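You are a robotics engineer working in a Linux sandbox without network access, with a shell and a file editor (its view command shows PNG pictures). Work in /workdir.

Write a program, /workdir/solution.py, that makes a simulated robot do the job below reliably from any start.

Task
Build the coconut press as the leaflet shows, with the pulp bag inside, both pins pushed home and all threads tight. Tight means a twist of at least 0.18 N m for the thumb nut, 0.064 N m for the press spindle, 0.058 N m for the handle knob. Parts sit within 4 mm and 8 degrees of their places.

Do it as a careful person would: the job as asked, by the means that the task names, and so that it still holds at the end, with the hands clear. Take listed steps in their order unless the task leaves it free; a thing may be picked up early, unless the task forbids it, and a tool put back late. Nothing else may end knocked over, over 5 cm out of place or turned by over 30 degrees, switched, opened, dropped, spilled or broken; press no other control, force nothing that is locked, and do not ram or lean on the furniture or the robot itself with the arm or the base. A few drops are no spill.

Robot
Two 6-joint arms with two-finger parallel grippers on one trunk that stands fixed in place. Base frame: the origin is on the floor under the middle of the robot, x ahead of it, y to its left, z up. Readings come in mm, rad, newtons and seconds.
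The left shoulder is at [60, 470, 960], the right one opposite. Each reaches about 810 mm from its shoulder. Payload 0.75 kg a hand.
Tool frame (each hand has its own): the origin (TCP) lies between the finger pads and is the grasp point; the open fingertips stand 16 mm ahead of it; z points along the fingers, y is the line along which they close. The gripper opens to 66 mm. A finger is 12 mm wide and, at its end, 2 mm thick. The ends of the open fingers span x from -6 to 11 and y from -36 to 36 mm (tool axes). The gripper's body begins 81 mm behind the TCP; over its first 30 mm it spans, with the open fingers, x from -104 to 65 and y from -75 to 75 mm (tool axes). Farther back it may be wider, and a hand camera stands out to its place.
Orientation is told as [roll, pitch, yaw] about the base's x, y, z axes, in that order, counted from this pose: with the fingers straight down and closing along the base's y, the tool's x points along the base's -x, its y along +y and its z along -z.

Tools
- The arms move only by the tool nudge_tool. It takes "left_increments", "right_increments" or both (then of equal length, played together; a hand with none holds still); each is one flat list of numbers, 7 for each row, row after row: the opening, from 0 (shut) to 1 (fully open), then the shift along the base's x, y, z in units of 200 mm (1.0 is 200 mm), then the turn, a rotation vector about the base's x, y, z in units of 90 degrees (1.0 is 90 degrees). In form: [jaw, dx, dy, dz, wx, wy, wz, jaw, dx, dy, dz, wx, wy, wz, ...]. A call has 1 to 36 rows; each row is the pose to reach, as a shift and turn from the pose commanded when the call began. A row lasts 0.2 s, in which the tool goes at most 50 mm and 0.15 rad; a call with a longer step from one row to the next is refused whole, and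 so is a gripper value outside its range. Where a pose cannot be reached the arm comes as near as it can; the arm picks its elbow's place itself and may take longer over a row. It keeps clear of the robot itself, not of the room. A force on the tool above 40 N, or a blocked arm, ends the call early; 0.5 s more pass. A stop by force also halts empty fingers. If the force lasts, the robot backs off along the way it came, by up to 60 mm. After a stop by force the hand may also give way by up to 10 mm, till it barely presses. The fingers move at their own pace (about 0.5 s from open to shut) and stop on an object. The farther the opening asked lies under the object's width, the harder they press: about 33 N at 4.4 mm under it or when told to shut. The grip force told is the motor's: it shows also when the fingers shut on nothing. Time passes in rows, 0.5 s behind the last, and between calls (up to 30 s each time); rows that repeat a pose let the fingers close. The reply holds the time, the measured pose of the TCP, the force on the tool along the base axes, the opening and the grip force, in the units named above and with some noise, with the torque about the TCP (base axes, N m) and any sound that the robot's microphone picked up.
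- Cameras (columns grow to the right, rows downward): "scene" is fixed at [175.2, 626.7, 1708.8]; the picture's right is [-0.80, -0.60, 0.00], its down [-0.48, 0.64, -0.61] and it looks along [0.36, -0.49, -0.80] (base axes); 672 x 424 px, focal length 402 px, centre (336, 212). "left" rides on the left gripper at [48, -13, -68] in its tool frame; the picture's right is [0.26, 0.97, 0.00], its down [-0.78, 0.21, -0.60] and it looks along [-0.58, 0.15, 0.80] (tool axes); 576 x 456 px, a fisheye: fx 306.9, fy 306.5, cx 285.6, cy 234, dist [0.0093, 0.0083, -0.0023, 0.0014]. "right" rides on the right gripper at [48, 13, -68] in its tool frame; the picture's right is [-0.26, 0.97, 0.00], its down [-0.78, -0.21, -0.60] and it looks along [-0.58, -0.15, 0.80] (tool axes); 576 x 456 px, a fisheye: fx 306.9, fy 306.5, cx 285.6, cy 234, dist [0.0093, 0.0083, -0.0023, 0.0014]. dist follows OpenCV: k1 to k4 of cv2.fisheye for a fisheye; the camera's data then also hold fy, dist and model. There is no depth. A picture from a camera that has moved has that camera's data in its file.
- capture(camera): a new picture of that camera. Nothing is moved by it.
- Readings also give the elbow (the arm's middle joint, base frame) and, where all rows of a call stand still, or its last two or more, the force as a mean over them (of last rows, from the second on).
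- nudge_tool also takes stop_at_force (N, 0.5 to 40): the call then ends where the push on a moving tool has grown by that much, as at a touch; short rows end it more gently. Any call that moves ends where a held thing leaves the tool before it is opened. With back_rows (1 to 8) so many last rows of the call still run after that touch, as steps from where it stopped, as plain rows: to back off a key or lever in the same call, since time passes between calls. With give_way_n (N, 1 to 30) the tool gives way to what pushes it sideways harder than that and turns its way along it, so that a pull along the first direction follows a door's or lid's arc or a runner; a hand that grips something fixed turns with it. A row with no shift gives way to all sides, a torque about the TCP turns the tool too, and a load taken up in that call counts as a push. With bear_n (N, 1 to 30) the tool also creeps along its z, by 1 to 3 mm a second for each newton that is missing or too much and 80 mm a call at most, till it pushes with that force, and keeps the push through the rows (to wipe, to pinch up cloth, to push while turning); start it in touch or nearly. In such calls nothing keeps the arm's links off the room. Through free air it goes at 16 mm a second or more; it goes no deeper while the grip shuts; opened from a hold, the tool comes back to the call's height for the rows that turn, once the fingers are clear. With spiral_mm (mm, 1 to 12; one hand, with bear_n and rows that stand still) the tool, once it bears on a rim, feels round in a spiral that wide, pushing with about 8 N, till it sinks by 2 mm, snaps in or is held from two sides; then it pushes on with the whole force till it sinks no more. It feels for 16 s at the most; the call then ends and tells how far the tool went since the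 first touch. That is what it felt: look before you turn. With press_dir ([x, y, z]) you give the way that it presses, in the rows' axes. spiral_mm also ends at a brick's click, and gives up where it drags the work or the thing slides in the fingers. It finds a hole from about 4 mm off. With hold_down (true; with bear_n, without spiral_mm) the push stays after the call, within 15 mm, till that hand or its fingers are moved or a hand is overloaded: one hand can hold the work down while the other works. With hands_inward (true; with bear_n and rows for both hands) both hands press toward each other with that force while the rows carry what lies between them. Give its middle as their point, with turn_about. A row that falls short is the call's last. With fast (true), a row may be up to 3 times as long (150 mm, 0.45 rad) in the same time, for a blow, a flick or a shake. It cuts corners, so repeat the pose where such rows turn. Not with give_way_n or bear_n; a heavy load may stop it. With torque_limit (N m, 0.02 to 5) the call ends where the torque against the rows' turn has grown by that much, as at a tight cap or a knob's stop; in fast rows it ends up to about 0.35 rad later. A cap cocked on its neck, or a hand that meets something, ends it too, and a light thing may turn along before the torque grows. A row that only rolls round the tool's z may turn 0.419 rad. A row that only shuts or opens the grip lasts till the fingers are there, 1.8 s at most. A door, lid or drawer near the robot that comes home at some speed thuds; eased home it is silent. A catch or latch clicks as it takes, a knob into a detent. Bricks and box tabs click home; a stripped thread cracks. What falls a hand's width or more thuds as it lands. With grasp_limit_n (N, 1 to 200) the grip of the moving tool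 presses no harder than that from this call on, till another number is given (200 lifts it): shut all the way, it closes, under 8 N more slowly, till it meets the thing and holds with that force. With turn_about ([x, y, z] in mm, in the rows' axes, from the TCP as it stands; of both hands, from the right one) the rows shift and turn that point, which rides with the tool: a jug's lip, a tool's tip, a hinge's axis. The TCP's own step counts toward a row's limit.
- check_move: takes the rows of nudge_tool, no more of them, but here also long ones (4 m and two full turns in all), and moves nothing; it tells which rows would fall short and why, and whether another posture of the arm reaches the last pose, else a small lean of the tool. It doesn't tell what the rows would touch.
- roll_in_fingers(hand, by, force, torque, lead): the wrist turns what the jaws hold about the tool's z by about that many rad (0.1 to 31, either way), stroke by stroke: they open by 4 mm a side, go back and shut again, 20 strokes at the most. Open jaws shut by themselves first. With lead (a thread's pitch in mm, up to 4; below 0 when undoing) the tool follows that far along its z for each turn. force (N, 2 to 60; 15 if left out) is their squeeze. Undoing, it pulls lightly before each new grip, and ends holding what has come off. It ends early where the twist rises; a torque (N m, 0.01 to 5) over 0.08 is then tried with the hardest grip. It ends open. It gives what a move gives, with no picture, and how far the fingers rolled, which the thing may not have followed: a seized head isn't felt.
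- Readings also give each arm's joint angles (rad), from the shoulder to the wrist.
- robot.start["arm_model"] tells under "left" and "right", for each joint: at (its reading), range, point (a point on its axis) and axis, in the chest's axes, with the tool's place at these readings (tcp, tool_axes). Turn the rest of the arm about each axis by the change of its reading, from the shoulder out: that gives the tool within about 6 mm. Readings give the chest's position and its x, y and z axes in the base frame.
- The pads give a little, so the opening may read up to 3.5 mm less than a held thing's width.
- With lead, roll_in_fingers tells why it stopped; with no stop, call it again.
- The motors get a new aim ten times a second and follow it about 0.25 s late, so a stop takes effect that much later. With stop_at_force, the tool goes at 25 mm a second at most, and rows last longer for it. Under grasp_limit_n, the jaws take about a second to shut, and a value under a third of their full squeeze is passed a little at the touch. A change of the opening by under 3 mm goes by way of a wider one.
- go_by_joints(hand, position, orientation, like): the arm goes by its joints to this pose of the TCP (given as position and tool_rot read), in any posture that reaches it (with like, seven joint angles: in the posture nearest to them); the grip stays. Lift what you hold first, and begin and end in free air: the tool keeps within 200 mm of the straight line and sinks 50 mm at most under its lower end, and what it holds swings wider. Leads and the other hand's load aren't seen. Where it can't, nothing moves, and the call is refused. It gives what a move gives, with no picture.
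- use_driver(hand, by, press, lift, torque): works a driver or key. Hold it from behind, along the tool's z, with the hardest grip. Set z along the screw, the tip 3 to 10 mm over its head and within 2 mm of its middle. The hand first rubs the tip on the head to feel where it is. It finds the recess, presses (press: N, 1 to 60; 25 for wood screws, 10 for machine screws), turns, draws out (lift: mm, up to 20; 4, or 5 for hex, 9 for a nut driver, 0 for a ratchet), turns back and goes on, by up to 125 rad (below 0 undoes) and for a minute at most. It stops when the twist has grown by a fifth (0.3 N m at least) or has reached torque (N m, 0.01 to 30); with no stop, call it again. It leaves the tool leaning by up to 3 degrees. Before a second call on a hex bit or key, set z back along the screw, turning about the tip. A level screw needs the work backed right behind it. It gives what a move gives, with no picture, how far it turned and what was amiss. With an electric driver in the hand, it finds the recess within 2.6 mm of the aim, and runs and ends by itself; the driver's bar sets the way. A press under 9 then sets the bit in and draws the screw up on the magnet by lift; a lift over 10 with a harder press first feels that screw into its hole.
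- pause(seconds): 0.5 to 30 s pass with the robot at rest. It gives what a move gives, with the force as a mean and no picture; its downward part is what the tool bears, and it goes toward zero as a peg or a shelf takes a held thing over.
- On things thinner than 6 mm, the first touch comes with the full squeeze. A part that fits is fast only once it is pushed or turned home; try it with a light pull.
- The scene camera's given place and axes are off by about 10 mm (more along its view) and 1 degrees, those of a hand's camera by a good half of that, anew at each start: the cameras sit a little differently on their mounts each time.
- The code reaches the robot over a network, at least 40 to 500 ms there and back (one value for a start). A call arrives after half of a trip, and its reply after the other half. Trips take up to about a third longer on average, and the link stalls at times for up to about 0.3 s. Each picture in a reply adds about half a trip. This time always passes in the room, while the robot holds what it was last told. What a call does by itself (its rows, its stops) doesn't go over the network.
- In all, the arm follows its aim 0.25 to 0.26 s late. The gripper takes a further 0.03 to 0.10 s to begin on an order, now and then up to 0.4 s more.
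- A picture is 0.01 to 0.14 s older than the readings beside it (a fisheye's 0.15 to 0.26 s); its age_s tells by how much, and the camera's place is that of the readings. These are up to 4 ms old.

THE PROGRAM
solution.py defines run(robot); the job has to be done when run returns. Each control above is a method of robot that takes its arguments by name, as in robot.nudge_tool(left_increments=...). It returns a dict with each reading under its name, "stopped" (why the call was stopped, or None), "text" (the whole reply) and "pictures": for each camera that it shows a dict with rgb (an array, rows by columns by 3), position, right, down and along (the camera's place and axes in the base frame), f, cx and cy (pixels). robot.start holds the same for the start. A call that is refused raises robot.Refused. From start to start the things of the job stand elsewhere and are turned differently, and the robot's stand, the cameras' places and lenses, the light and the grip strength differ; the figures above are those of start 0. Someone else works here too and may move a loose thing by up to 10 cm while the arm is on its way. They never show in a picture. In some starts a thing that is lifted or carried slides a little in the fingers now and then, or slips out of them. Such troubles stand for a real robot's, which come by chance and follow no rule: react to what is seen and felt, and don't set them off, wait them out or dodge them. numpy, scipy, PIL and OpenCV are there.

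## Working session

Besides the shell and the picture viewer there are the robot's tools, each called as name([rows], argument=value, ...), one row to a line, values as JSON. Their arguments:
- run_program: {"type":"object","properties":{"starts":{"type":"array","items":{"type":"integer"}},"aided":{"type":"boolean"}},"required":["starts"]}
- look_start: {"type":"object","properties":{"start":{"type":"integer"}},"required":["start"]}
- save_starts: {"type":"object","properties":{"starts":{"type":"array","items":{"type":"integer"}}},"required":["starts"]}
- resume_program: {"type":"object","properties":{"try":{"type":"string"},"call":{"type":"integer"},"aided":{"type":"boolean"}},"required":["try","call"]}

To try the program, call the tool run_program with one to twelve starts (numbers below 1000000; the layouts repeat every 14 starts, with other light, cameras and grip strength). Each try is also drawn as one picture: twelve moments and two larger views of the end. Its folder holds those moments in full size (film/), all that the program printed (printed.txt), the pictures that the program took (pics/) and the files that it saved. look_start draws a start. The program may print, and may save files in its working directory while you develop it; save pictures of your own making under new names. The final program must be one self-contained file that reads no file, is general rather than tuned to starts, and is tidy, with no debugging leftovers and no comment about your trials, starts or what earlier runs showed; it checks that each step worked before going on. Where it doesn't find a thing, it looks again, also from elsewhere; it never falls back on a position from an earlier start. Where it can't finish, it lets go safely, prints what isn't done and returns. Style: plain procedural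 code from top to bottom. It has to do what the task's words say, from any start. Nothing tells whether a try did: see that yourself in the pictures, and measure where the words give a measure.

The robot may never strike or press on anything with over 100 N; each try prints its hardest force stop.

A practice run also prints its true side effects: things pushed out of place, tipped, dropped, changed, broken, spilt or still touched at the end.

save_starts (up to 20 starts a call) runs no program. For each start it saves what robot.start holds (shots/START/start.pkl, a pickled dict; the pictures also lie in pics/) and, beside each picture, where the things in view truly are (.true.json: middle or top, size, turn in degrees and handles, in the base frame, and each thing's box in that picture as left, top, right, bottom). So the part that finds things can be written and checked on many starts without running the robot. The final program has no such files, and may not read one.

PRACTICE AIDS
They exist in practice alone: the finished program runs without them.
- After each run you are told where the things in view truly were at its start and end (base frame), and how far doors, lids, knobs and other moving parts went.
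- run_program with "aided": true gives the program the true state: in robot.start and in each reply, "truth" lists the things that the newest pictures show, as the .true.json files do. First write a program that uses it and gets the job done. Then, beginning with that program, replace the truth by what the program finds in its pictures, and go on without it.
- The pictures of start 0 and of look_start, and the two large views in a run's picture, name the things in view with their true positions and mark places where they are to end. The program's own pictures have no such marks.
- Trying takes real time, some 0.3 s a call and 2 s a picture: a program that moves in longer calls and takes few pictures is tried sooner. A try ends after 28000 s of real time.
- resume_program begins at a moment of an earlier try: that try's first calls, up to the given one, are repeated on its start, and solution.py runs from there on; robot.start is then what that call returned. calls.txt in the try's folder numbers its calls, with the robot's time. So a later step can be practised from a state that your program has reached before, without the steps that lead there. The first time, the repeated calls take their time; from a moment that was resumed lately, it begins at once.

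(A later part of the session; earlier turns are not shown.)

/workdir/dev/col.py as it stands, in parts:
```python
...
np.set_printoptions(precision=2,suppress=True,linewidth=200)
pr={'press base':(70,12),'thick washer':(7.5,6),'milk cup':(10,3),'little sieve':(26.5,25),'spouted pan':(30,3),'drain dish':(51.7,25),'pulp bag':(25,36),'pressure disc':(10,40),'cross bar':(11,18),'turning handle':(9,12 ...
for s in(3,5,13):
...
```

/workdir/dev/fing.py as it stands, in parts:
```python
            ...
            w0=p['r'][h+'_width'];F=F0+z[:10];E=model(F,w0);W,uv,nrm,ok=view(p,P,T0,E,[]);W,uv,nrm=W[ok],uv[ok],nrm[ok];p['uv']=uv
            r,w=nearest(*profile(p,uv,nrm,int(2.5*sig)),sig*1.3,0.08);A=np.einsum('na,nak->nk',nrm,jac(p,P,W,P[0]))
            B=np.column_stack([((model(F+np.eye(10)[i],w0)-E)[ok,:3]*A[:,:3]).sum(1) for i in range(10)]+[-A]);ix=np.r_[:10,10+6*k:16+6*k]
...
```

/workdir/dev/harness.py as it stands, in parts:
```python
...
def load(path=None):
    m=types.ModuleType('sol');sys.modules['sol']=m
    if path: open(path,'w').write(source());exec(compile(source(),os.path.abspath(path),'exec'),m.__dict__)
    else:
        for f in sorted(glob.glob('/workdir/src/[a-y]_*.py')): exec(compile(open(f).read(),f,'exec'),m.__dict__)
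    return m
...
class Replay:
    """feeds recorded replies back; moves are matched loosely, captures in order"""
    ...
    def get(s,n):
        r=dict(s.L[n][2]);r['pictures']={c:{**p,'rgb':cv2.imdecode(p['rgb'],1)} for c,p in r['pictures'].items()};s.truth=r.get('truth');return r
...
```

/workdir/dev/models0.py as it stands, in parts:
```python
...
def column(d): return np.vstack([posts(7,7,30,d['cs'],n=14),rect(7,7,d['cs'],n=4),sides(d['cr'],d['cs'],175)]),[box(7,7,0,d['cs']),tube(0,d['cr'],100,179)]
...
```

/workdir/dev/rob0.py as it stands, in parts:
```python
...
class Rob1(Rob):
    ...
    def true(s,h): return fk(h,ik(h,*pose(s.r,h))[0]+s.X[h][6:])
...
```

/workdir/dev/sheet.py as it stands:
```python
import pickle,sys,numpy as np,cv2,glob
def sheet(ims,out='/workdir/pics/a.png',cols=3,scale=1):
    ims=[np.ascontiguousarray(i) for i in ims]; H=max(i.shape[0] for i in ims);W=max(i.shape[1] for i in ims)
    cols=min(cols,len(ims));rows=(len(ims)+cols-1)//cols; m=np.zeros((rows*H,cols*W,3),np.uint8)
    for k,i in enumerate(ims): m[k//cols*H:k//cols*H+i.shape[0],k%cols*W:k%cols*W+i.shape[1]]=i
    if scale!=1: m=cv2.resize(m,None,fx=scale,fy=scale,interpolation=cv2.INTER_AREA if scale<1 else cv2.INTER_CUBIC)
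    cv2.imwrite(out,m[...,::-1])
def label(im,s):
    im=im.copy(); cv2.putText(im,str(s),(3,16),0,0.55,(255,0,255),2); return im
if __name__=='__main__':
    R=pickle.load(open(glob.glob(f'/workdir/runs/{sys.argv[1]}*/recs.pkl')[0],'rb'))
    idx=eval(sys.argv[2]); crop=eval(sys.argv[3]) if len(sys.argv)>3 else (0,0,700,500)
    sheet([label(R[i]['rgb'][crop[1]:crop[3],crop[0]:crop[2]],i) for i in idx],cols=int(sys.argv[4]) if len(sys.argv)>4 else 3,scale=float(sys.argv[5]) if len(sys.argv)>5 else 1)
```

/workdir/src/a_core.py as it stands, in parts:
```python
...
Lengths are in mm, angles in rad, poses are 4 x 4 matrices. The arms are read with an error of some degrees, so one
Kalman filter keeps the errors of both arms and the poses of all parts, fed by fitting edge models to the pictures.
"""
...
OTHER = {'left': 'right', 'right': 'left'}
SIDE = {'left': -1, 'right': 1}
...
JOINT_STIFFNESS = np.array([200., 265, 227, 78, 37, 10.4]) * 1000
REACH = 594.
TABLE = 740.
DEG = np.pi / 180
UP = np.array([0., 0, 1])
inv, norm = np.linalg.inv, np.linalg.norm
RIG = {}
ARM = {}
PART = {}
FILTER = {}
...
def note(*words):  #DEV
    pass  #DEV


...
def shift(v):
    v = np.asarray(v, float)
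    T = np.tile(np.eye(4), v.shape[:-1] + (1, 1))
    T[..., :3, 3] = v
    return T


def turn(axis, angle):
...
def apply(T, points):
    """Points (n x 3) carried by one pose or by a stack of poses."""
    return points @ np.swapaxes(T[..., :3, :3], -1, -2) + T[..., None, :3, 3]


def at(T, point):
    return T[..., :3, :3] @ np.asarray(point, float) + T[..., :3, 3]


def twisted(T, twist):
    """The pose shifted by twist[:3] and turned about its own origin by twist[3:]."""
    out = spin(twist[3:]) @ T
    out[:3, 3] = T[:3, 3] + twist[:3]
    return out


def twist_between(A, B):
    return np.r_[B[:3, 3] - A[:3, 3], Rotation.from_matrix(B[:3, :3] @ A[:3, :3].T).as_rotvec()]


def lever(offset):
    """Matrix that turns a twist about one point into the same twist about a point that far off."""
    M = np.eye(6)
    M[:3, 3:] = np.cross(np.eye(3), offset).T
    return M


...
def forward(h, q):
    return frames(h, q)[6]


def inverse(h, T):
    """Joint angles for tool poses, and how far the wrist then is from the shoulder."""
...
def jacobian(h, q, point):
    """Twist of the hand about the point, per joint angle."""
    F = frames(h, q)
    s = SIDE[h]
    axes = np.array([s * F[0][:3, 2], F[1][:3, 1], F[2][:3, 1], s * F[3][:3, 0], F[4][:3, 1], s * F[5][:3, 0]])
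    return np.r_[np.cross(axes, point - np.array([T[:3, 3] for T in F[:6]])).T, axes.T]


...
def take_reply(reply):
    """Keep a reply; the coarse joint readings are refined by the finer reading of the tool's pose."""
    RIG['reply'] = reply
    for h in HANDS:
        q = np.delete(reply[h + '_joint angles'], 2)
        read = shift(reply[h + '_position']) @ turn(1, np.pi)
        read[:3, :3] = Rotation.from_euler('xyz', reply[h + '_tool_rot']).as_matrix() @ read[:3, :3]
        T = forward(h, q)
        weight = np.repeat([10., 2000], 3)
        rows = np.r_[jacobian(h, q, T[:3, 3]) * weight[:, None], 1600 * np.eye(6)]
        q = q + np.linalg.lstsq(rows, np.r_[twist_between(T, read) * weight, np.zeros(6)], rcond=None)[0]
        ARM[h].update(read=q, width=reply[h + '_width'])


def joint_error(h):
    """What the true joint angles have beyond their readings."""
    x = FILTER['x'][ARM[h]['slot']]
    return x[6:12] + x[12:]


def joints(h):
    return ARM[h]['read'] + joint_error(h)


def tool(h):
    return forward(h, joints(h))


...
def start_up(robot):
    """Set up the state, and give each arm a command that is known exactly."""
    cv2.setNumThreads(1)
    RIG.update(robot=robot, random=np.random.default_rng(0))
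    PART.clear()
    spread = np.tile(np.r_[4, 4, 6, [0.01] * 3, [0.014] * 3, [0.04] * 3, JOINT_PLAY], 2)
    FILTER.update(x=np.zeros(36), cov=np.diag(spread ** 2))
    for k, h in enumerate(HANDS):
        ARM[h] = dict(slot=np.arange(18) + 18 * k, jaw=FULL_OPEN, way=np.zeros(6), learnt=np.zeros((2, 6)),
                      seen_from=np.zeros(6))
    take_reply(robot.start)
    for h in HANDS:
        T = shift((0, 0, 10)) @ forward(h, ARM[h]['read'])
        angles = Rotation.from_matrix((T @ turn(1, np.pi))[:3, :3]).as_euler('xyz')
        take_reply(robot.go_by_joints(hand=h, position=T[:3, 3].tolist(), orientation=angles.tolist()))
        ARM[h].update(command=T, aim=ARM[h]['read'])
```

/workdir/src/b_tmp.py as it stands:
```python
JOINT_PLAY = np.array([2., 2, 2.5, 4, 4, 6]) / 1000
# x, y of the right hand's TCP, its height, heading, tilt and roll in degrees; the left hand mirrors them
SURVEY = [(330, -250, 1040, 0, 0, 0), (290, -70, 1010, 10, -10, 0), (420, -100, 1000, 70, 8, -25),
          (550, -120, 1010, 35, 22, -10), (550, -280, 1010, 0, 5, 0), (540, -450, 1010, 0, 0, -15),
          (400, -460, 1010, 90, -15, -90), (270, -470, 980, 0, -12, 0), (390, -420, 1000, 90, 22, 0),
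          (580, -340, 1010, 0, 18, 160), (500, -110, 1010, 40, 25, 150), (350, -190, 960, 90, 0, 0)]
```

```bash
cd /workdir/src && rm b_tmp.py && python3 - <<'E'
s=open('a_core.py').read()
s=s.replace("REACH = 594.","JOINT_PLAY = np.array([2., 2, 2.5, 4, 4, 6]) / 1000\nREACH = 594.")
open('a_core.py','w').write(s)
E
cat > b_shapes.py <<'E'
# ---------------------------------------------------------------- shapes of the parts
# An edge sample is a row of point, direction and radius (not zero for the outline of a cylinder).
# A solid is a row of roundness, centre x and y, two sizes (half sides, or inner and outer radius), bottom and top.

def ring(r, z, centre=(0, 0), n=40, arc=(0, 360)):
    a = DEG * (arc[0] + (arc[1] - arc[0]) * (np.arange(n) + 0.5) / n)
    return np.c_[centre[0] + r * np.cos(a), centre[1] + r * np.sin(a), z + 0 * a, -np.sin(a), np.cos(a), 0 * a, 0 * a]


def line(a, b, n=8, r=0.):
    along = np.subtract(b, a) / norm(np.subtract(b, a))
    return np.c_[np.linspace(a, b, n + 2)[1:-1], np.tile(along, (n, 1)), np.full(n, r)]


def flanks(r, z0, z1, n=6):
    return np.r_[line((0, 0, z0), (0, 0, z1), n, r), line((0, 0, z0), (0, 0, z1), n, -r)]


def oblong(hx, hy, z, centre=(0, 0), n=(5, 5)):
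    corner = [(centre[0] + a * hx, centre[1] + b * hy, z) for a, b in ((-1, -1), (1, -1), (1, 1), (-1, 1))]
    return np.vstack([line(corner[i], corner[(i + 1) % 4], n[i % 2]) for i in range(4)])


def uprights(hx, hy, z0, z1, centre=(0, 0), n=6):
    corners = [(centre[0] + a * hx, centre[1] + b * hy) for a in (-1, 1) for b in (-1, 1)]
    return np.vstack([line((*c, z0), (*c, z1), n) for c in corners])


def cross_hole(r, x, y, z):
    return ring(r, y, (x, z), 14)[:, [0, 2, 1, 3, 5, 4, 6]]


def tube(inner, outer, z0, z1, centre=(0, 0)):
    return 1, *centre, inner, outer, z0, z1


def box(hx, hy, z0, z1, centre=(0, 0)):
    return 0, *centre, hx, hy, z0, z1


def shape(edges, solids, colour=None, paint=(), level=0., turns=0):
    """paint: points of the given colour. level: height of the clearest edges. turns: half turns that look unlike."""
    solids = np.array(solids, float).reshape(-1, 7)
    paint = np.vstack(paint)[:, :3] if colour else None
    edges = np.vstack(edges)
    return dict(edges=edges, solids=solids, colour=colour, paint=paint, level=level, turns=turns,
                radius=norm(edges[:, :3], axis=1).max() + 5)


SOCKETS = ((-95, 33), (95, 33))
MIDDLE, CUP_RING, RACK = (0, 33), (0, -62.5), (70, -30)
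SHAPES = {
    'board': shape([oblong(160, 140, 10, n=(36, 36))], [box(160, 140, 0, 10)],
                   'wood', [oblong(150, 130, 10), oblong(120, 100, 10)], 10, 1),
    'rack': shape([oblong(160, 140, 10, n=(36, 36)), oblong(18, 95, 32.4, RACK, (4, 14))],
                  [box(160, 140, 0, 10), box(18, 95, 0, 32.4, RACK)],
                  'wood', [oblong(150, 130, 10), oblong(120, 100, 10)], 10, 2),
    'base': shape([oblong(112, 99, 12, n=(20, 20)), ring(63, 71, MIDDLE, 48, (-72, 252)),
                   ring(60, 71, MIDDLE, 48, (-72, 252)), ring(60, 66, MIDDLE, 24, (-72, 252)), ring(63, 57, MIDDLE, 24),
                   ring(49.5, 12, MIDDLE, 24), ring(29, 14.5, CUP_RING, 24), ring(26, 14.5, CUP_RING, 24)]
                  + [e for c in SOCKETS for e in (oblong(15, 15, 62, c, (7, 7)), oblong(7.4, 7.4, 62, c),
                                                  uprights(15, 15, 12, 62, c), cross_hole(3.3, c[0], 18, 49))],
                  [box(112, 99, 0, 12), tube(0, 63, 57, 66, MIDDLE), tube(60, 63, 65, 71, MIDDLE),
                   tube(0, 49.5, 0, 60, MIDDLE)] + [box(15, 15, 0, 62, c) for c in SOCKETS],
                  'green', [oblong(100, 88, 12), ring(40, 66, MIDDLE, 8)], 12, 2),
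    'column': shape([uprights(7, 7, 3, 149, n=16), oblong(7, 7, 149), oblong(7, 7, 2.5), flanks(3.8, 149, 177),
                     cross_hole(3.3, 0, -7, 25), cross_hole(3.3, 0, 7, 25)],
                    [box(7, 7, 2.5, 149), tube(0, 3.8, 149, 179)], 'steel', [oblong(5.5, 5.5, 149)], 149, 1),
    'pin': shape([flanks(8, 40, 60, 8), flanks(2.8, 5, 38, 10), ring(7.6, 61, n=24), ring(7.8, 38.8, n=24)],
                 [tube(0, 7.8, 38.8, 61), tube(0, 2.8, 0, 40)], 'red', [ring(8, 45, n=10), ring(8, 55, n=10)], 12, 2),
    'cup': shape([ring(27, 32), ring(25, 32), ring(23.3, 2, n=20), ring(24.5, 0, n=20)],
                 [tube(25, 27, 30, 32), tube(24, 25.3, 4, 30), tube(0, 24, 0, 2)], 'steel', [ring(26, 32, n=12), ring(12, 2, n=8)], 32),
    'sieve': shape([ring(28.1, 25), ring(24.9, 25)], [tube(24.9, 28.1, 12, 25), tube(20, 22, 0, 12)],
                   'red', [ring(26.5, 25, n=16)], 25),
    'pan': shape([ring(58.3, 18, n=56, arc=(-78, 258)), ring(56.5, 18, n=56, arc=(-78, 258)),
                  line((-11.5, -58, 13.5), (-11.5, -86, 13.5), 10), line((11.5, -58, 13.5), (11.5, -86, 13.5), 10)],
                 [tube(56.5, 58.3, 0, 18), tube(0, 57, 0, 2), box(11.5, 14, 0, 13.5, (0, -72))],
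                 'steel', [ring(40, 2, n=12), line((0, -58, 3), (0, -86, 3), 6)], 18, 2),
    'dish': shape([ring(52.5, 26, n=56), ring(51, 26, n=56), ring(51, 4), ring(52.5, 0)],
                  [tube(51, 52.5, 0, 26), tube(0, 52, 0, 4)], 'brass', [ring(51, 16, n=20), ring(52.5, 14, n=20)], 26),
    'barrel': shape([ring(47.3, 70, n=56), ring(45.6, 70, n=56), ring(45.6, 0, n=28), ring(47.3, 0, n=28),
                     flanks(47.3, 0, 70)], [tube(45.6, 47.3, 0, 70)], 'steel', [ring(46.5, 70, n=24)], 70),
    'bag': shape([ring(39.5, 31), ring(39.5, 7), ring(8, 54, n=12)], [tube(0, 39.5, 7, 31), tube(0, 34, 0, 38), tube(0, 8, 0, 54)],
                 'white', [ring(30, 38, n=12), ring(18, 39, n=8)], 30),
    'disc': shape([ring(42.2, 7), ring(42.2, 0, n=24), ring(15.6, 40, n=28), ring(15.6, 7, n=16), flanks(15.6, 7, 40)],
                  [tube(0, 42.2, 0, 7), tube(0, 15.6, 0, 40)], 'steel', [ring(34, 7, n=12), ring(8, 40, n=6)], 7),
    'bar': shape([oblong(111, 15, 18, n=(26, 6)), oblong(111, 15, 0, n=(16, 4)), uprights(111, 15, 0, 18, n=3),
                  ring(3.9, 18, (-95, 0), 14), ring(3.9, 18, (95, 0), 14), ring(6.6, 18, n=20)],
                 [box(111, 15, 0, 18)], 'green', [oblong(104, 10, 18, n=(10, 1))], 18, 1),
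    'washer': shape([ring(10.8, 6, n=28), ring(4, 6, n=14), ring(10.8, 0, n=20)], [tube(0, 10.8, 0, 6)],
                    'steel', [ring(7.5, 6, n=10)], 6),
    'nut': shape([ring(13.7, 14, n=32), ring(3.5, 14, n=12), ring(13.7, 0, n=28), flanks(13.7, 0, 14, 3)],
                 [tube(0, 13.7, 0, 14)], 'brass', [ring(9, 14, n=10)], 14),
    'spindle': shape([flanks(6, 2, 48, 10), ring(6, 0, n=12), ring(14, 50, n=24), ring(14, 62, n=32), flanks(3, 76, 88, 4)],
                     [tube(0, 6, 0, 50), tube(0, 14, 50, 62), box(5, 5, 62, 74), tube(0, 3, 74, 90)],
                     'steel', [ring(10, 62, n=10)], 62),
    'handle': shape([e for z in (0, 12) for s in (-1, 1) for e in (
        line((14, 7 * s, z), (60, 7 * s, z)), line((-14, 7 * s, z), (-60, 7 * s, z)),
        line((60 * s, -7, z), (60 * s, 7, z), 4), line((-10, 11.7 * s, z), (10, 11.7 * s, z), 4))] + [oblong(5.2, 5.2, 12, n=(3, 3))],
                    [box(60, 7, 0, 12), box(11.7, 11.7, 0, 12)], 'black', [line((15, 0, 12), (60, 0, 12)), line((-15, 0, 12), (-60, 0, 12))], 12, 1),
    'knob': shape([ring(12, 16, n=32), ring(12, 0, n=28), flanks(12, 0, 16, 3)], [tube(0, 12, 0, 16)], 'red',
                  [ring(8, 16, n=10), ring(3, 16, n=4)], 16),
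}


def finger_edges(width):
    sides = []
    for s in (-1, 1):
        y = s * (width / 2 + np.array([1.9, 13.23, 0, 5.53]))
        sides += [line((7.97, y[0], 16), (13.19, y[1], -10), 14), line((-1.81, y[2], 16), (-22, y[3], -40), 20),
                  line((7, y[2], 16), (-0.8, y[2], 16), 6)]
    return np.vstack(sides)


E
cat > c_see.py <<'E'
# ---------------------------------------------------------------- what is known, and how pictures improve it

def put(name, T, spread, holder=None):
    """Note a part's pose (in the tool's frame if a hand holds it) and how unsure it is."""
    if name not in PART:
        count = len(FILTER['x'])
        FILTER.update(x=np.pad(FILTER['x'], (0, 6)), cov=np.pad(FILTER['cov'], (0, 6)))
        PART[name] = dict(slot=np.arange(count, count + 6), kind=name.split()[0], built=False)
    part = PART[name]
    part.update(T=T, holder=holder, lost=False)
    FILTER['cov'][part['slot']] = FILTER['cov'][:, part['slot']] = 0
    loosen(name, spread)


def loosen(name, spread):
    slot = PART[name]['slot']
    FILTER['cov'][slot, slot] += np.square(spread)


def pose(name):
    part = PART[name]
    return tool(part['holder']) @ part['T'] if part['holder'] else part['T']


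def shape_of(name):
    return SHAPES[name.split()[0]]


def camera_mount(h, error):
    along = np.array([-0.5765, -0.153 * SIDE[h], 0.8027])
    right = np.array([-0.256 * SIDE[h], 0.9666, 0])
    T = shift((47.7, 12.6 * SIDE[h], -68.1))
    T[:3, :3] = Rotation.from_matrix(np.c_[right, np.cross(along, right), along]).as_matrix()
    return twisted(T, error)


def pixels(pic, points):
    """Where points of the room lie in a fisheye picture."""
    X = (points - pic['camera'][:3, 3]) @ pic['camera'][:3, :3]
    r = np.hypot(X[..., 0], X[..., 1]) + 1e-9
    angle = np.arctan2(r, X[..., 2])
    scale = angle * np.polyval([*pic['dist'][::-1], 1], angle * angle) / r
    return X[..., :2] * scale[..., None] * (pic['f'], pic['fy']) + (pic['cx'], pic['cy'])


def place_camera(pic):
    h = pic['hand']
    pic['tool'] = forward(h, pic['read'] + joint_error(h))
    pic['camera'] = pic['tool'] @ camera_mount(h, FILTER['x'][ARM[h]['slot'][:6]])


def attend(pic):
    """Turn to a picture: the joints' play is forgotten as far as the arm has moved since the last one."""
    arm = ARM[pic['hand']]
    slot = arm['slot'][12:]
    keep = 0.85 * np.exp(-norm(pic['read'] - arm['seen_from']) / 0.5)
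    FILTER['x'][slot] *= keep
    FILTER['cov'][slot] *= keep
    FILTER['cov'][:, slot] *= keep
    FILTER['cov'][slot, slot] += (1 - keep ** 2) * JOINT_PLAY ** 2
    arm['seen_from'] = pic['read']
    place_camera(pic)
    clear = np.zeros(pic['rgb'].shape[:2], np.uint8)
    cv2.circle(clear, (int(pic['cx']), int(pic['cy'])), 315, 1, -1)
    clear[:4] = clear[-4:] = clear[:, :4] = clear[:, -4:] = 0
    sections = [(16, -2, 8, 0, 2), (-10, -11, 13.2, 2, 13.3), (-36, -21, 19, 5, 24), (-42, -24, 25, 6, 27),
                (-50, -26, 27, 7, 29), (-58, -22, 22, 7, 29), (-70, -18, 18, 7, 29)]
    for s in (-1, 1):
        for pair in zip(sections, sections[1:]):
            corners = [(x, s * (pic['width'] / 2 + y), z) for z, *size in pair for x in size[:2]
                       for y in np.linspace(*size[2:], 4)]
            hull = cv2.convexHull(pixels(pic, apply(pic['tool'], np.array(corners))).round().astype(np.int32))
            cv2.fillConvexPoly(clear, hull, 0)
    pic['clear'] = cv2.erode(clear, np.ones((7, 7), np.uint8)) > 0


def snap(h):
    """A new picture from a hand's camera."""
    pic = dict(RIG['robot'].capture(camera=h)['pictures'][h])
    T = shift(pic['position'])
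    T[:3, :3] = Rotation.from_matrix(np.c_[pic['right'], pic['down'], pic['along']]).as_matrix()
    pic.update(hand=h, width=ARM[h]['width'], read=inverse(h, T @ inv(camera_mount(h, np.zeros(6))))[0],
               rgb=cv2.GaussianBlur(np.asarray(pic['rgb'], np.uint8), (0, 0), 0.6))
    ARM[h]['read'] = pic['read']
    attend(pic)
    return pic


def shade(points, eye, solids):
    """Which points the solids hide from the eye."""
    ray = eye - points
    ray = np.where(np.abs(ray) < 1e-9, 1e-9, ray)
    hidden = np.zeros(len(points), bool)

    def slab(axis, low, high):
        return np.sort([(low - points[:, axis]) / ray[:, axis], (high - points[:, axis]) / ray[:, axis]], axis=0)

    def cylinder(centre, radius):
        start = points[:, :2] - centre
        a, b = (ray[:, :2] ** 2).sum(1), (start * ray[:, :2]).sum(1)
        root = np.sqrt(np.maximum(b * b - a * ((start ** 2).sum(1) - radius ** 2), 0))
        return np.array([-b - root, root - b]) / a

    skin = 0.25
    for is_round, x, y, a, b, z0, z1 in solids:
        spans = [cylinder((x, y), b - skin)] if is_round else [slab(0, x - a + skin, x + a - skin),
                                                               slab(1, y - b + skin, y + b - skin)]
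        spans = np.array(spans + [slab(2, z0 + skin, z1 - skin)])
        enter, leave = spans[:, 0].max(0, initial=0), spans[:, 1].min(0, initial=1)
        hit = leave > enter
        if is_round and a:
            bore = cylinder((x, y), a + skin)
            hit &= (enter < bore[0]) | (leave > bore[1])
        hidden |= hit
    return hidden


def in_sight(pic, name, T, local):
    """For points of a part: their places in the room and in the picture, and whether they can be seen."""
    eye, points = pic['camera'][:3, 3], apply(T, local)
    uv = pixels(pic, points)
    if name == 'fingers':
        return points, uv, np.all((uv > 8) & (uv < np.array(pic['clear'].shape[::-1]) - 8), axis=1)
    seen = sample(pic['clear'], uv)
    others = [(other, pose(other)) for other, part in PART.items() if other != name and not part['lost']]
    for other, U in [(name, T)] + others:
        if not seen.any():
            break
        sight, off = T[:3, 3] - eye, U[:3, 3] - eye
        apart = norm(off - sight * np.clip(off @ sight / (sight @ sight), 0, 1))
        if apart < shape_of(other)['radius'] + shape_of(name)['radius']:
            start = points[seen] if other == name else points[seen] + (eye - points[seen]) * 0.015
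            seen[seen] = ~shade(apply(inv(U), start), at(inv(U), eye), shape_of(other)['solids'])
    return points, uv, seen


def sample(image, uv):
    return image[np.clip(uv[..., 1] + 0.5, 0, image.shape[0] - 1).astype(np.int32),
                 np.clip(uv[..., 0] + 0.5, 0, image.shape[1] - 1).astype(np.int32)]


def expected_edges(pic, name, T):
    """Visible edge samples: pixel, normal, pixel shift per twist of the part, and distance from the camera."""
    edges = finger_edges(pic['width']) if name == 'fingers' else shape_of(name)['edges']
    along, radius = edges[:, 3:6], edges[:, 6:]
    toward = at(inv(T), pic['camera'][:3, 3]) - edges[:, :3]
    toward -= along * (toward * along).sum(1, keepdims=True)
    far = norm(toward, axis=1, keepdims=True) + 1e-9
    sine = np.minimum(np.abs(radius) / far, 1)
    local = edges[:, :3] + (np.abs(radius) * sine * toward + radius * np.sqrt(1 - sine ** 2) * np.cross(along, toward)) / far
    points, uv, seen = in_sight(pic, name, T, local)
    points, uv = points[seen], uv[seen]
    slope = np.stack([pixels(pic, points + 0.01 * axis) - uv for axis in np.eye(3)], -1) / 0.01
    tangent = np.einsum('nij,nj->ni', slope, along[seen] @ T[:3, :3].T)
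    normal = tangent[:, ::-1] * (-1, 1) / (norm(tangent, axis=1, keepdims=True) + 1e-12)
    slope = np.concatenate([slope, np.cross((points - T[:3, 3])[:, None], slope)], -1)
    return uv, normal, slope, norm(points - pic['camera'][:3, 3], axis=1)


def grain(pic):
    """Edge direction at every pixel, as cosine and sine of twice its angle, scaled by how clear the edge is."""
    if 'grain' not in pic:
        image = cv2.GaussianBlur(np.log(pic['rgb'].astype(np.float32) + 25), (0, 0), 0.6)
        image = cv2.transform(image, 2 * np.eye(3) - 0.4)
        gx, gy = cv2.Sobel(image, -1, 1, 0, scale=1 / 8), cv2.Sobel(image, -1, 0, 1, scale=1 / 8)
        xx, xy, yy = [cv2.transform(a * b, np.ones((1, 3))) for a, b in ((gx, gx), (gx, gy), (gy, gy))]
        size = np.sqrt(xx + yy)
        field = cv2.merge([xx - yy, 2 * xy]) / (size * (size + 0.05) + 1e-9)[..., None]
        pic['grain'] = (127 * cv2.GaussianBlur(field, (0, 0), 1.2)).astype(np.int8)
    return pic['grain']


def best_twist(pics, views, cov):
    """The twist, among all that are likely, that lays the edge samples best on the pictures' edges."""
    stride = sum(len(view[0]) for view in views) // 200 + 1
    views = [[column[::stride] for column in view] for view in views]
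    root = np.linalg.cholesky(cov + 1e-12 * np.eye(6))
    across = np.vstack([np.einsum('na,nak->nk', normal, slope) for _, normal, slope, _ in views]) @ root
    _, size, axes = np.linalg.svd(across / np.sqrt(len(across)), full_matrices=False)
    step = 1.5
    while np.prod(2 * (2.8 * size // step) + 1) > 40000:
        step *= 1.1
    ticks = [np.arange(-n, n + 1) * step / (s + 1e-9) for s, n in zip(size, 2.8 * size // step)]
    grid = np.stack(np.meshgrid(*ticks), -1).reshape(-1, 6)
    grid = grid[(grid ** 2).sum(1) < 13]
    twists = (grid @ axes @ root.T).astype(np.float32)
    score = 0
    for pic, (uv, normal, slope, _) in zip(pics, views):
        moved = (twists @ slope.reshape(-1, 6).T.astype(np.float32)).reshape(len(twists), -1, 2) + np.float32(uv)
        wanted = np.c_[normal[:, 0] ** 2 - normal[:, 1] ** 2, 2 * normal.prod(1)].astype(np.float32)
        score = score + sample(grain(pic), moved).reshape(len(twists), -1) @ wanted.ravel()
    return twists[np.argmax(score * (1 - 0.01 * (grid ** 2).sum(1)))].astype(float)


def edge_offsets(pic, uv, normal, window):
    """How far along each normal the nearest clear edge lies, and how clear it is (0 to 1)."""
    steps = np.arange(-int(2.5 * window) - 1, int(2.5 * window) + 1.1, 0.5)
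    colour = 0
    for aside in (-1.5, 0, 1.5):
        grid = np.float32((uv + aside * normal[:, ::-1] * (-1, 1))[:, None] + steps[:, None] * normal[:, None])
        colour = colour + cv2.remap(pic['rgb'], grid, None, cv2.INTER_CUBIC, borderMode=cv2.BORDER_REPLICATE) / 3
    change = norm(colour[:, 2:] - colour[:, :-2], axis=2) / (colour.mean((1, 2))[:, None] + 25)
    before, here, after = change[:, :-2], change[:, 1:-1], change[:, 2:]
    peak = (here >= before) & (here > after) & (here > 0.02)
    offset = steps[2:-2] + 0.25 * peak * (before - after) / np.minimum(before - 2 * here + after, -1e-9)
    clarity = peak * here / (here + 0.06)
    best = np.arange(len(uv)), np.argmax(clarity * np.exp(-0.3 * (offset / window) ** 2), axis=1)
    return offset[best], clarity[best]


def fit(pics, name, T, cov):
    """Fit a part's edges to pictures. Gives its pose, the information on it, and the share of edges that matched."""
    def look_at(U):
        pairs = [(pic, expected_edges(pic, name, U)) for pic in pics]
        return [pair for pair in pairs if len(pair[1][0]) >= 10]

    pairs = look_at(T)
    if not pairs:
        return T, None, 0.
    twist, prior = best_twist(*zip(*pairs), cov), inv(cov + 1e-12 * np.eye(6))
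    for window in (3, 1.8, 1.2, 1):
        pairs = look_at(twisted(T, twist))
        if not pairs:
            return T, None, 0.
        columns = [(np.einsum('na,nak->nk', normal, slope), *edge_offsets(pic, uv, normal, window), far)
                   for pic, (uv, normal, slope, far) in pairs]
        rows, offset, clarity, far = [np.concatenate(column) for column in zip(*columns)]
        noise = np.hypot(0.6 * window, 50 / far)
        step = np.zeros(6)
        for _ in range(4):
            weight = 0.15 * clarity / (noise ** 2 + (offset - rows @ step) ** 2)
            information = rows.T @ (rows * weight[:, None])
            step = np.linalg.solve(information + prior, rows.T @ (weight * offset) - prior @ twist)
        twist = twist + step
    match = np.mean(np.minimum(2 * clarity, 1) * (np.abs(offset - rows @ step) < 1.4 * noise))
    return twisted(T, twist), information, match


def observe(pic, name, least=0.45):
    """Correct the part's pose and the arms' errors by the newest picture. Tells whether the part was seen."""
    h, cov = pic['hand'], FILTER['cov']
    holder = h if name == 'fingers' else PART[name]['holder']
    q = {h: pic['read'] + joint_error(h), OTHER[h]: joints(OTHER[h])}
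    carrier = forward(holder, q[holder]) if holder else np.eye(4)
    T = carrier if name == 'fingers' else carrier @ PART[name]['T']
    J = np.zeros((6, len(cov)))
    J[:, ARM[h]['slot'][:6]] = -lever(T[:3, 3] - pic['camera'][:3, 3]) @ np.kron(np.eye(2), pic['tool'][:3, :3])
    J[:, ARM[h]['slot'][6:]] = -np.tile(jacobian(h, q[h], T[:3, 3]), 2)
    if holder:
        J[:, ARM[holder]['slot'][6:]] += np.tile(jacobian(holder, q[holder], T[:3, 3]), 2)
    if name != 'fingers':
        J[:, PART[name]['slot']] = np.kron(np.eye(2), carrier[:3, :3])
    expected = J @ cov @ J.T + np.diag(np.repeat([0.1, 0.0005], 3) ** 2)
    found, information, match = fit([pic], name, T, expected)
    twist = twist_between(T, found)
    surprise = twist @ np.linalg.solve(expected, twist)
    note('  saw', name, match, 'chi %.0f' % surprise, twist[:3], twist[3:] / DEG)  #DEV
    RIG.get('draw', note)(pic, name, found, match) if 'draw' in RIG else None  #DEV
    if match < least or surprise > 50:
        return False
    gain = cov @ J.T @ inv(expected)
    change = gain @ twist
    cov -= gain @ (expected - inv(inv(expected) + information)) @ gain.T
    FILTER['cov'] = (cov + cov.T) / 2
    FILTER['x'][:36] += change[:36]
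    for part in PART.values():
        part['T'] = twisted(part['T'], change[part['slot']])
    place_camera(pic)
    return True


E
cat > d_find.py <<'E'
# ---------------------------------------------------------------- finding things

CELL = 2.
MAP = np.stack(np.meshgrid(np.arange(200, 900, CELL), np.arange(-680, 640, CELL), indexing='ij'), -1)


def likeness(rgb, colour):
    """How well pixels fit a colour, from 0 to 1."""
    light = np.log(rgb.astype(np.float32) + 8)
    red, blue, bright = light[..., 0] - light[..., 1], light[..., 2] - light[..., 1], rgb.max(-1) / 255
    limits = {'wood': lambda: (red - 0.02, 0.4 - red, -0.16 - blue, bright - 0.3),
              'green': lambda: (-0.25 - red, -0.03 - blue),
              'red': lambda: (red - 0.4, red + blue - 0.15),
              'brass': lambda: (red + 0.1, -0.1 - blue - 2.4 * red, -0.2 - blue),
              'steel': lambda: (red + 0.07, 0.14 - red, blue + 0.2, bright - 0.25),
              'white': lambda: (red + 0.07, 0.1 - red, blue + 0.15, bright - 0.65),
              'black': lambda: (red + 0.15, 0.2 - red, blue + 0.2, 0.36 - bright)}[colour]()
    return np.clip(0.5 + np.min(limits, axis=0) / 0.08, 0, 1)


def ground(xy):
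    """Height of the table, or of the board that lies there."""
    height = np.full(xy.shape[:-1], TABLE)
    for name in {'rack', 'board'} & set(PART):
        local = (xy - pose(name)[:2, 3]) @ pose(name)[:2, :2]
        height[np.all(np.abs(local) < (160, 140), axis=-1)] += 10
    return height


def plan_view(pics, height, layer):
    """The mean, over the pictures, of a layer of each, laid out on the map at the given heights."""
    points = np.dstack([MAP, np.broadcast_to(height, MAP.shape[:2])])
    total, count = np.zeros(MAP.shape[:2] + (3,), np.float32), np.zeros(MAP.shape[:2], np.float32)
    for pic in pics:
        eye = pic['camera'][:3, 3]
        span = 1.1 * (eye[2] - np.mean(height))
        near = tuple(slice(*np.searchsorted(ticks, (c - span, c + span))) for ticks, c in zip((MAP[:, 0, 0], MAP[0, :, 1]), eye))
        if min(points[near].shape[:2]) > 2:
            uv = np.float32(pixels(pic, points[near]))
            weight = sample(pic['clear'], uv) * np.maximum(1 - (norm(MAP[near] - eye[:2], axis=-1) / span) ** 2, 0)
            total[near] += weight[..., None] * layer(cv2.remap(pic['rgb'], uv, None, cv2.INTER_LINEAR))
            count[near] += weight
    return total / (count[..., None] + 0.15)


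def edges_and_colour(rgb, colour):
    image = cv2.transform(np.log(rgb.astype(np.float32) + 25), 2 * np.eye(3) - 0.4)
    gx, gy = cv2.Sobel(image, -1, 0, 1, scale=1 / 8), cv2.Sobel(image, -1, 1, 0, scale=1 / 8)
    xx, xy, yy = [cv2.transform(a * b, np.ones((1, 3))) for a, b in ((gx, gx), (gx, gy), (gy, gy))]
    size = xx + yy + 0.008
    return cv2.merge([(xx - yy) / size, 2 * xy / size, np.float32(likeness(rgb, colour))])


def guesses(pics, name, rest, count):
    """The poses at which the plan view looks most like the part as it rests."""
    form = shape_of(name)
    floor = cv2.blur(ground(MAP), (9, 9))
    view = plan_view(pics, floor + form['level'], lambda rgb: edges_and_colour(rgb, form['colour']))
    view = cv2.split(cv2.GaussianBlur(view, (0, 0), 0.8))
    half = int(form['radius'] / CELL) + 1
    best, best_yaw = np.zeros(floor.shape), np.zeros(floor.shape)
    yaws = np.arange(0, max(180 * form['turns'], 1), 3 if half > 50 else 6) * DEG
    for yaw in yaws:
        T = turn(2, yaw) @ rest
        along = form['edges'][:, 3:6] @ T[:3, :3].T
        points = apply(T, form['edges'][:, :3]) + form['edges'][:, 6:] * np.cross(along, UP)
        use = (np.abs(points[:, 2] - form['level']) < 5) & (np.abs(along[:, 2]) < 0.7)
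        along, paint = along[use], apply(T, form['paint'])
        scores = []
        for layer, where, values in zip(view, (points[use], points[use], paint),
                                        (along[:, 1] ** 2 - along[:, 0] ** 2, -2 * along[:, 0] * along[:, 1], 1)):
            kernel = np.zeros((2 * half + 1,) * 2, np.float32)
            np.add.at(kernel, tuple(np.round(where[:, :2] / CELL + half).astype(int).T), values / len(where))
            scores.append(cv2.filter2D(layer, -1, kernel, borderType=cv2.BORDER_CONSTANT))
        score = (scores[0] + scores[1] + 0.05) * (scores[2] + 0.15)
        best_yaw[score > best] = yaw
        best = np.maximum(best, score)
    out = []
    for _ in range(count):
        i, j = np.unravel_index(best.argmax(), best.shape)
        out.append(shift((*MAP[i, j], floor[i, j])) @ turn(2, best_yaw[i, j]) @ rest)
        cv2.circle(best, (int(j), int(i)), max(half // 2, 6), 0, -1)
    return out


E
cat > ../dev/off.py <<'E'
from harness import *
from sheet import sheet,label
def runof(l): return f'0{"09" if l<12 else "10"}_start{l+14}'
def survey_pics(S,l):
    R=Replay(runof(l),S);S.start_up(R);pics=[];truth={}
    while R.n+1<len(R.L):
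        n,kw,_=R.L[R.n+1]
        if n=='capture': pics.append(S.snap(kw['camera']));truth.update({(t['name'],round(t['centre'][0]/6),round(t['centre'][1]/6)):t for t in R.truth})
        else: S.take_reply(R.nudge_tool())
    return pics,list(truth.values())
def overlay(S,pic,items,scale=2,crop=None):
    im=cv2.resize(pic['rgb'],None,fx=scale,fy=scale,interpolation=cv2.INTER_CUBIC)
    for k,(name,T) in enumerate(items):
        for u in S.expected_edges(pic,name,T)[0]: cv2.circle(im,(int(((u[0]+.5)*scale-.5)*8),int(((u[1]+.5)*scale-.5)*8)),7,[(255,0,255),(0,60,255),(255,255,0)][k%3],-1,cv2.LINE_AA,3)
    if crop is not None: im=im[max(0,int(crop[1]*scale)):int(crop[3]*scale),max(0,int(crop[0]*scale)):int(crop[2]*scale)]
    return im
E
cat > ../dev/t1.py <<'E'
from off import *
S=load();ims=[]
for l in eval(sys.argv[1]):
    pics,truth=survey_pics(S,l);t0=time.time()
    if len(sys.argv)<3: S.note=lambda *a:0
    for h,nm in(('right','rack'),('left','board')):
        own=[p for p in pics if p['hand']==h]
        for p in own[::-3]: S.attend(p);S.observe(p,'fingers')
        own=own[:12]
        for p in own: S.attend(p)
        v=S.plan_view(own,750.,lambda rgb:S.likeness(rgb,'wood')[...,None])[...,0]*(S.SIDE[h]*(S.MAP[...,1])<0)
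        b=cv2.blur(v,(140,160),borderType=0);i=np.unravel_index(b.argmax(),b.shape);g=S.MAP[i]
        S.put(nm,S.shift((*g,740)),[10,10,.3,1e-4,1e-4,.02]);ok=[]
        for p in own: S.attend(p);ok.append(int(S.observe(p,nm)))
        print(l,h,g,S.pose(nm)[:3,3],ok,end=' ')
    pics=[p for p in pics if p['width']>60]
    for p in pics: S.attend(p)
    g=S.guesses(pics,'base',np.eye(4),1)[0];near=sorted(pics,key=lambda p:-len(S.expected_edges(p,'base',g)[0]))[:4]
    f=[S.fit(near,'base',g@S.turn(2,a),np.diag([3,3,.3,1e-3,1e-3,.03])**2) for a in(0,np.pi)];T=max(f,key=lambda x:x[2])[0]
    S.put('base',T,[3,3,.1,1e-4,1e-4,.02]);S.FILTER['cov']*=2
    for p in pics:
        S.attend(p)
        for nm in('base','rack','board'): S.observe(p,nm)
    T=S.pose('base');tb=[t for t in truth if t['name']=='press base'][0]
    print('\n   ',[round(x[2],2) for x in f],T[:3,3]-tb['centre']+[0,0,35],round(np.arctan2(T[1,0],T[0,0])/S.DEG-tb['yaw'],1),S.pose('rack')[:3,3],S.pose('board')[:3,3],S.FILTER['x'][6:12]/S.DEG,S.FILTER['x'][24:30]/S.DEG,round(time.time()-t0,1))
    for p in pics: p.pop('grain',0)
    pickle.dump((pics,truth,S.ARM,S.PART,S.FILTER),open(f'/workdir/dev/sv{l}.pkl','wb'))
E
cd ../dev; python3 t1.py "range(14)"
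```

```text
0 right [ 550. -262.] [ 562.6 -261.8  740. ] [1, 1, 1, 1, 1, 1, 1, 1, 1, 1, 1, 1] 0 left [556. 318.] [556.8 317.  740. ] [1, 1, 1, 1, 1, 1, 1, 1, 1, 1, 1, 1] 
    [np.float64(0.72), np.float64(0.29)] [ 6.1  2.3 -0.1] -0.3 [ 563.1 -260.7  740.7] [558.1 321.5 740.4] [-0.5  0.2 -0.8  0.3  0.4  2.3] [ 0.4  0.1 -0.5 -0.9 -0.9 -0.4] 4.1
1 right [ 506. -270.] [ 509. -261.  740.] [1, 1, 1, 1, 1, 1, 1, 1, 1, 1, 1, 1] 1 left [508. 330.] [522.6 327.  740. ] [1, 0, 1, 0, 0, 0, 0, 0, 0, 0, 1, 1] 
    [np.float64(0.51), np.float64(0.28)] [ 6.6 -2.7 -0.3] -1.0 [ 510.4 -264.5  740.4] [526.1 317.5 740.1] [ 0.4  2.2 -1.7  3.3  2.3  4.3] [-0.9 -0.3 -0.   1.5 -0.8  0.4] 4.1
2 right [ 510. -254.] [ 506.4 -261.8  740. ] [1, 1, 1, 1, 1, 1, 1, 1, 1, 1, 1, 1] 2 left [516. 308.] [504.6 300.9 740. ] [1, 1, 1, 1, 1, 1, 1, 1, 1, 1, 1, 1] 
    [np.float64(0.72), np.float64(0.25)] [ 0.5 -0.9 -0.6] 0.3 [ 507.1 -263.   740.4] [504.1 301.7 740.6] [-1.2 -0.2 -0.4  3.   0.7  2.4] [ 0.2  0.1 -0.5 -1.   1.   0.8] 4.1
3 right [ 504. -276.] [ 515.1 -259.5  740. ] [1, 1, 1, 1, 1, 1, 1, 1, 1, 1, 1, 1] 3 left [506. 310.] [504.3 318.7 740. ] [1, 1, 1, 1, 1, 1, 1, 1, 1, 1, 1, 1] 
    [np.float64(0.5), np.float64(0.28)] [ 4.9  5.3 -0.2] 0.7 [ 514.4 -257.   740.7] [506.9 325.5 740.6] [ 0.   0.4 -1.1 -1.9  1.3 -0.6] [-0.4  0.1 -0.5  2.4 -1.8  1.8] 4.3
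4 right [ 452. -316.] [ 459.8 -311.4  740. ] [1, 1, 1, 1, 1, 1, 1, 1, 1, 1, 1, 1] 4 left [466. 270.] [454.4 265.6 740. ] [1, 1, 1, 1, 1, 1, 1, 1, 1, 1, 1, 1] 
    [np.float64(0.57), np.float64(0.25)] [2.  1.3 0.3] -0.1 [ 459.7 -310.8  740.9] [457.4 270.2 740.6] [-1.2 -0.4 -0.7  2.2  1.7 -1.8] [-0.1 -0.2 -0.3  0.6 -0.8 -0.8] 4.4
5 right [ 466. -250.] [ 446.8 -259.1  740. ] [1, 1, 1, 1, 1, 1, 1, 1, 1, 1, 1, 1] 5 left [464. 326.] [453.3 315.4 740. ] [1, 1, 1, 1, 1, 1, 1, 1, 1, 1, 1, 1] 
    [np.float64(0.63), np.float64(0.31)] [-4.2 -2.9 -0.6] -0.4 [ 449.6 -265.5  740.3] [452.7 315.  740.5] [-0.7 -0.2 -0.4  2.5  1.7 -4.2] [-0.9 -0.2 -0.1  0.5  2.7 -0.4] 4.4
6 right [ 466. -324.] [ 454.1 -310.3  740. ] [1, 1, 1, 1, 1, 1, 1, 1, 1, 1, 1, 1] 6 left [466. 264.] [456.6 267.5 740. ] [1, 1, 1, 1, 1, 1, 1, 1, 1, 1, 1, 1] 
    [np.float64(0.51), np.float64(0.27)] [-0.8  0.3 -0.2] -0.2 [ 455.4 -312.2  740.8] [454.8 269.4 740.3] [-0.2 -0.4 -0.1  0.2  1.5  0.4] [-1.1 -0.  -0.6  3.   1.2  2.7] 4.6
7 right [ 496. -256.] [ 507.8 -262.7  740. ] [1, 1, 1, 1, 1, 1, 1, 1, 1, 1, 1, 1] 7 left [508. 328.] [513.1 320.3 740. ] [1, 1, 1, 1, 1, 1, 1, 1, 1, 1, 1, 1] 
    [np.float64(0.48), np.float64(0.28)] [ 3.6 -2.3 -0.1] -0.2 [ 508.8 -264.7  740.9] [515.1 325.  740.7] [ 0.3  0.  -0.5 -0.2 -0.6  0.3] [ 0.4 -0.  -0.3 -2.  -0.6  0.1] 4.1
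8 right [ 502. -256.] [ 507.3 -262.4  740. ] [1, 1, 1, 1, 1, 1, 1, 1, 1, 1, 1, 1] 8 left [512. 322.] [511.1 316.6 740. ] [1, 1, 1, 1, 1, 1, 1, 1, 1, 1, 1, 1] 
    [np.float64(0.6), np.float64(0.28)] [ 2.9 -1.9  0. ] 0.1 [ 508.2 -264.2  740.6] [509.5 317.2 740.6] [-0.6 -0.3 -0.4  2.1  0.2  1.5] [ 0.1  0.1 -0.6 -1.3  0.3 -0.1] 4.0
9 right [ 496. -260.] [ 510.7 -261.6  740. ] [1, 1, 1, 1, 1, 1, 1, 1, 1, 1, 1, 1] 9 left [516. 288.] [500.2 307.9 740. ] [1, 1, 1, 1, 1, 0, 1, 1, 1, 1, 1, 1] 
    [np.float64(0.48), np.float64(0.22)] [-1.2  4.1  0.1] 0.1 [ 508.5 -258.3  740.2] [502.4 322.3 739.6] [-0.4 -0.5  0.3 -2.8  2.5  2.3] [ 0.8 -0.2  0.  -1.3 -1.2  1.3] 5.0
10 right [ 508. -274.] [ 511.5 -259.3  740. ] [1, 1, 1, 1, 1, 1, 1, 1, 1, 1, 1, 1] 10 left [518. 316.] [502.7 314.4 740. ] [1, 1, 1, 1, 1, 1, 1, 1, 1, 1, 1, 1] 
    [np.float64(0.54), np.float64(0.28)] [ 1.8  3.8 -0.4] 0.8 [ 510.8 -258.4  740.7] [505.6 321.6 740.5] [-1.3 -0.1 -0.3  1.7  1.2  2.8] [-0.6 -0.2 -0.4  2.2 -0.7 -1.6] 4.9
11 right [ 548. -274.] [ 559.6 -257.   740. ] [1, 1, 1, 1, 1, 1, 1, 1, 1, 1, 1, 1] 11 left [544. 324.] [566.5 318.4 740. ] [1, 1, 1, 1, 1, 1, 1, 1, 1, 1, 1, 1] 
    [np.float64(0.62), np.float64(0.3)] [ 9.4  0.  -0.1] -0.1 [ 563.7 -262.3  740.8] [566.7 318.5 740.5] [ 0.   0.1 -0.5 -0.4 -2.3 -2.2] [-1.5  0.  -0.7  3.3 -0.3  3.5] 4.8
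12 right [ 438. -298.] [ 444.7 -308.7  740. ] [1, 1, 1, 1, 1, 1, 1, 1, 1, 1, 1, 1] 12 left [450. 258.] [455.8 269.  740. ] [1, 1, 1, 1, 1, 1, 1, 1, 1, 1, 1, 1] 
    [np.float64(0.41), np.float64(0.28)] [-5.6 -3.5 -0.4] -0.7 [ 448.2 -312.1  740.9] [454.5 265.3 740.6] [ 1.3  0.3 -0.8 -2.3  0.6 -0.4] [ 0.2  0.2  0.4 -1.5  0.6 -2.2] 4.8
13 right [ 446. -308.] [ 460.5 -315.7  740. ] [1, 1, 1, 1, 1, 1, 1, 1, 1, 1, 1, 1] 13 left [472. 278.] [455.8 267.2 740. ] [1, 1, 1, 1, 1, 1, 1, 1, 1, 1, 1, 1] 
    [np.float64(0.76), np.float64(0.28)] [ 2.4  0.3 -0.3] 0.6 [ 459.9 -313.2  740.5] [456.3 268.3 740.6] [-1.5 -0.1 -0.6  3.7  1.1  0.1] [ 1.  -0.  -0.3 -2.3 -0.6 -2.8] 4.8
```

```bash
cd /workdir/dev; cat > t2.py <<'E'
from off import *
S=load();S.note=lambda *a:0;out=[]
for l in range(14):
    pics,truth,A,P,F=pickle.load(open(f'sv{l}.pkl','rb'));S.ARM.update(A);S.PART.clear();S.PART.update(P);S.FILTER.update(F)
    c=np.max([t['centre'] for t in truth if t['name']=='square column'],0);true={'rack':S.shift((c[0]-70,c[1]+30,740)),'board':S.shift((c[0]-70,c[1]+610,740))}
    for h,nm in(('right','rack'),('left','board')):
        M=[]
        for p in pics:
            if p['hand']!=h: continue
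            T,H,m=S.fit([p],nm,S.pose(nm),np.diag([3,3,3,.01,.01,.01])**2)
            if H is not None and m>.55: M.append((p['read'],S.inv(p['camera'])@T,H,m))
            p.pop('grain',0)
        p=[p for p in pics if p['hand']==h][0];T,H,m=S.fit([p],'fingers',p['tool'],np.diag([2,2,3,.01,.01,.01])**2)
        out.append((l,h,true[nm],M,F['x'][A[h]['slot']]));print(l,h[0],len(M),np.mean([x[3] for x in M]).round(2),round(m,2),end=' | ')
pickle.dump(out,open('meas.pkl','wb'))
pics,truth,A,P,F=pickle.load(open(f'sv12.pkl','rb'));S.ARM.update(A);S.PART.update(P);S.FILTER.update(F)
sheet([overlay(S,pics[i],[(n,S.pose(n)) for n in P],1.6,(0,0,576,300)) for i in(0,2,10,14)],cols=2)
E
python3 t2.py
```

```text
0 r 12 0.89 1.0 | 0 l 12 0.81 1.0 | 1 r 12 0.88 1.0 | 1 l 4 0.81 1.0 | 2 r 12 0.93 1.0 | 2 l 12 0.78 1.0 | 3 r 12 0.85 1.0 | 3 l 12 0.76 1.0 | 4 r 12 0.91 1.0 | 4 l 11 0.82 0.98 | 5 r 12 0.9 1.0 | 5 l 12 0.9 1.0 | 6 r 12 0.9 0.98 | 6 l 12 0.87 1.0 | 7 r 12 0.83 1.0 | 7 l 12 0.76 0.99 | 8 r 12 0.89 1.0 | 8 l 12 0.79 1.0 | 9 r 12 0.9 1.0 | 9 l 12 0.75 0.99 | 10 r 12 0.9 1.0 | 10 l 12 0.82 0.98 | 11 r 12 0.8 1.0 | 11 l 12 0.75 1.0 | 12 r 12 0.77 0.99 | 12 l 12 0.79 0.99 | 13 r 12 0.92 0.98 | 13 l 12 0.8 1.0 | 
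```

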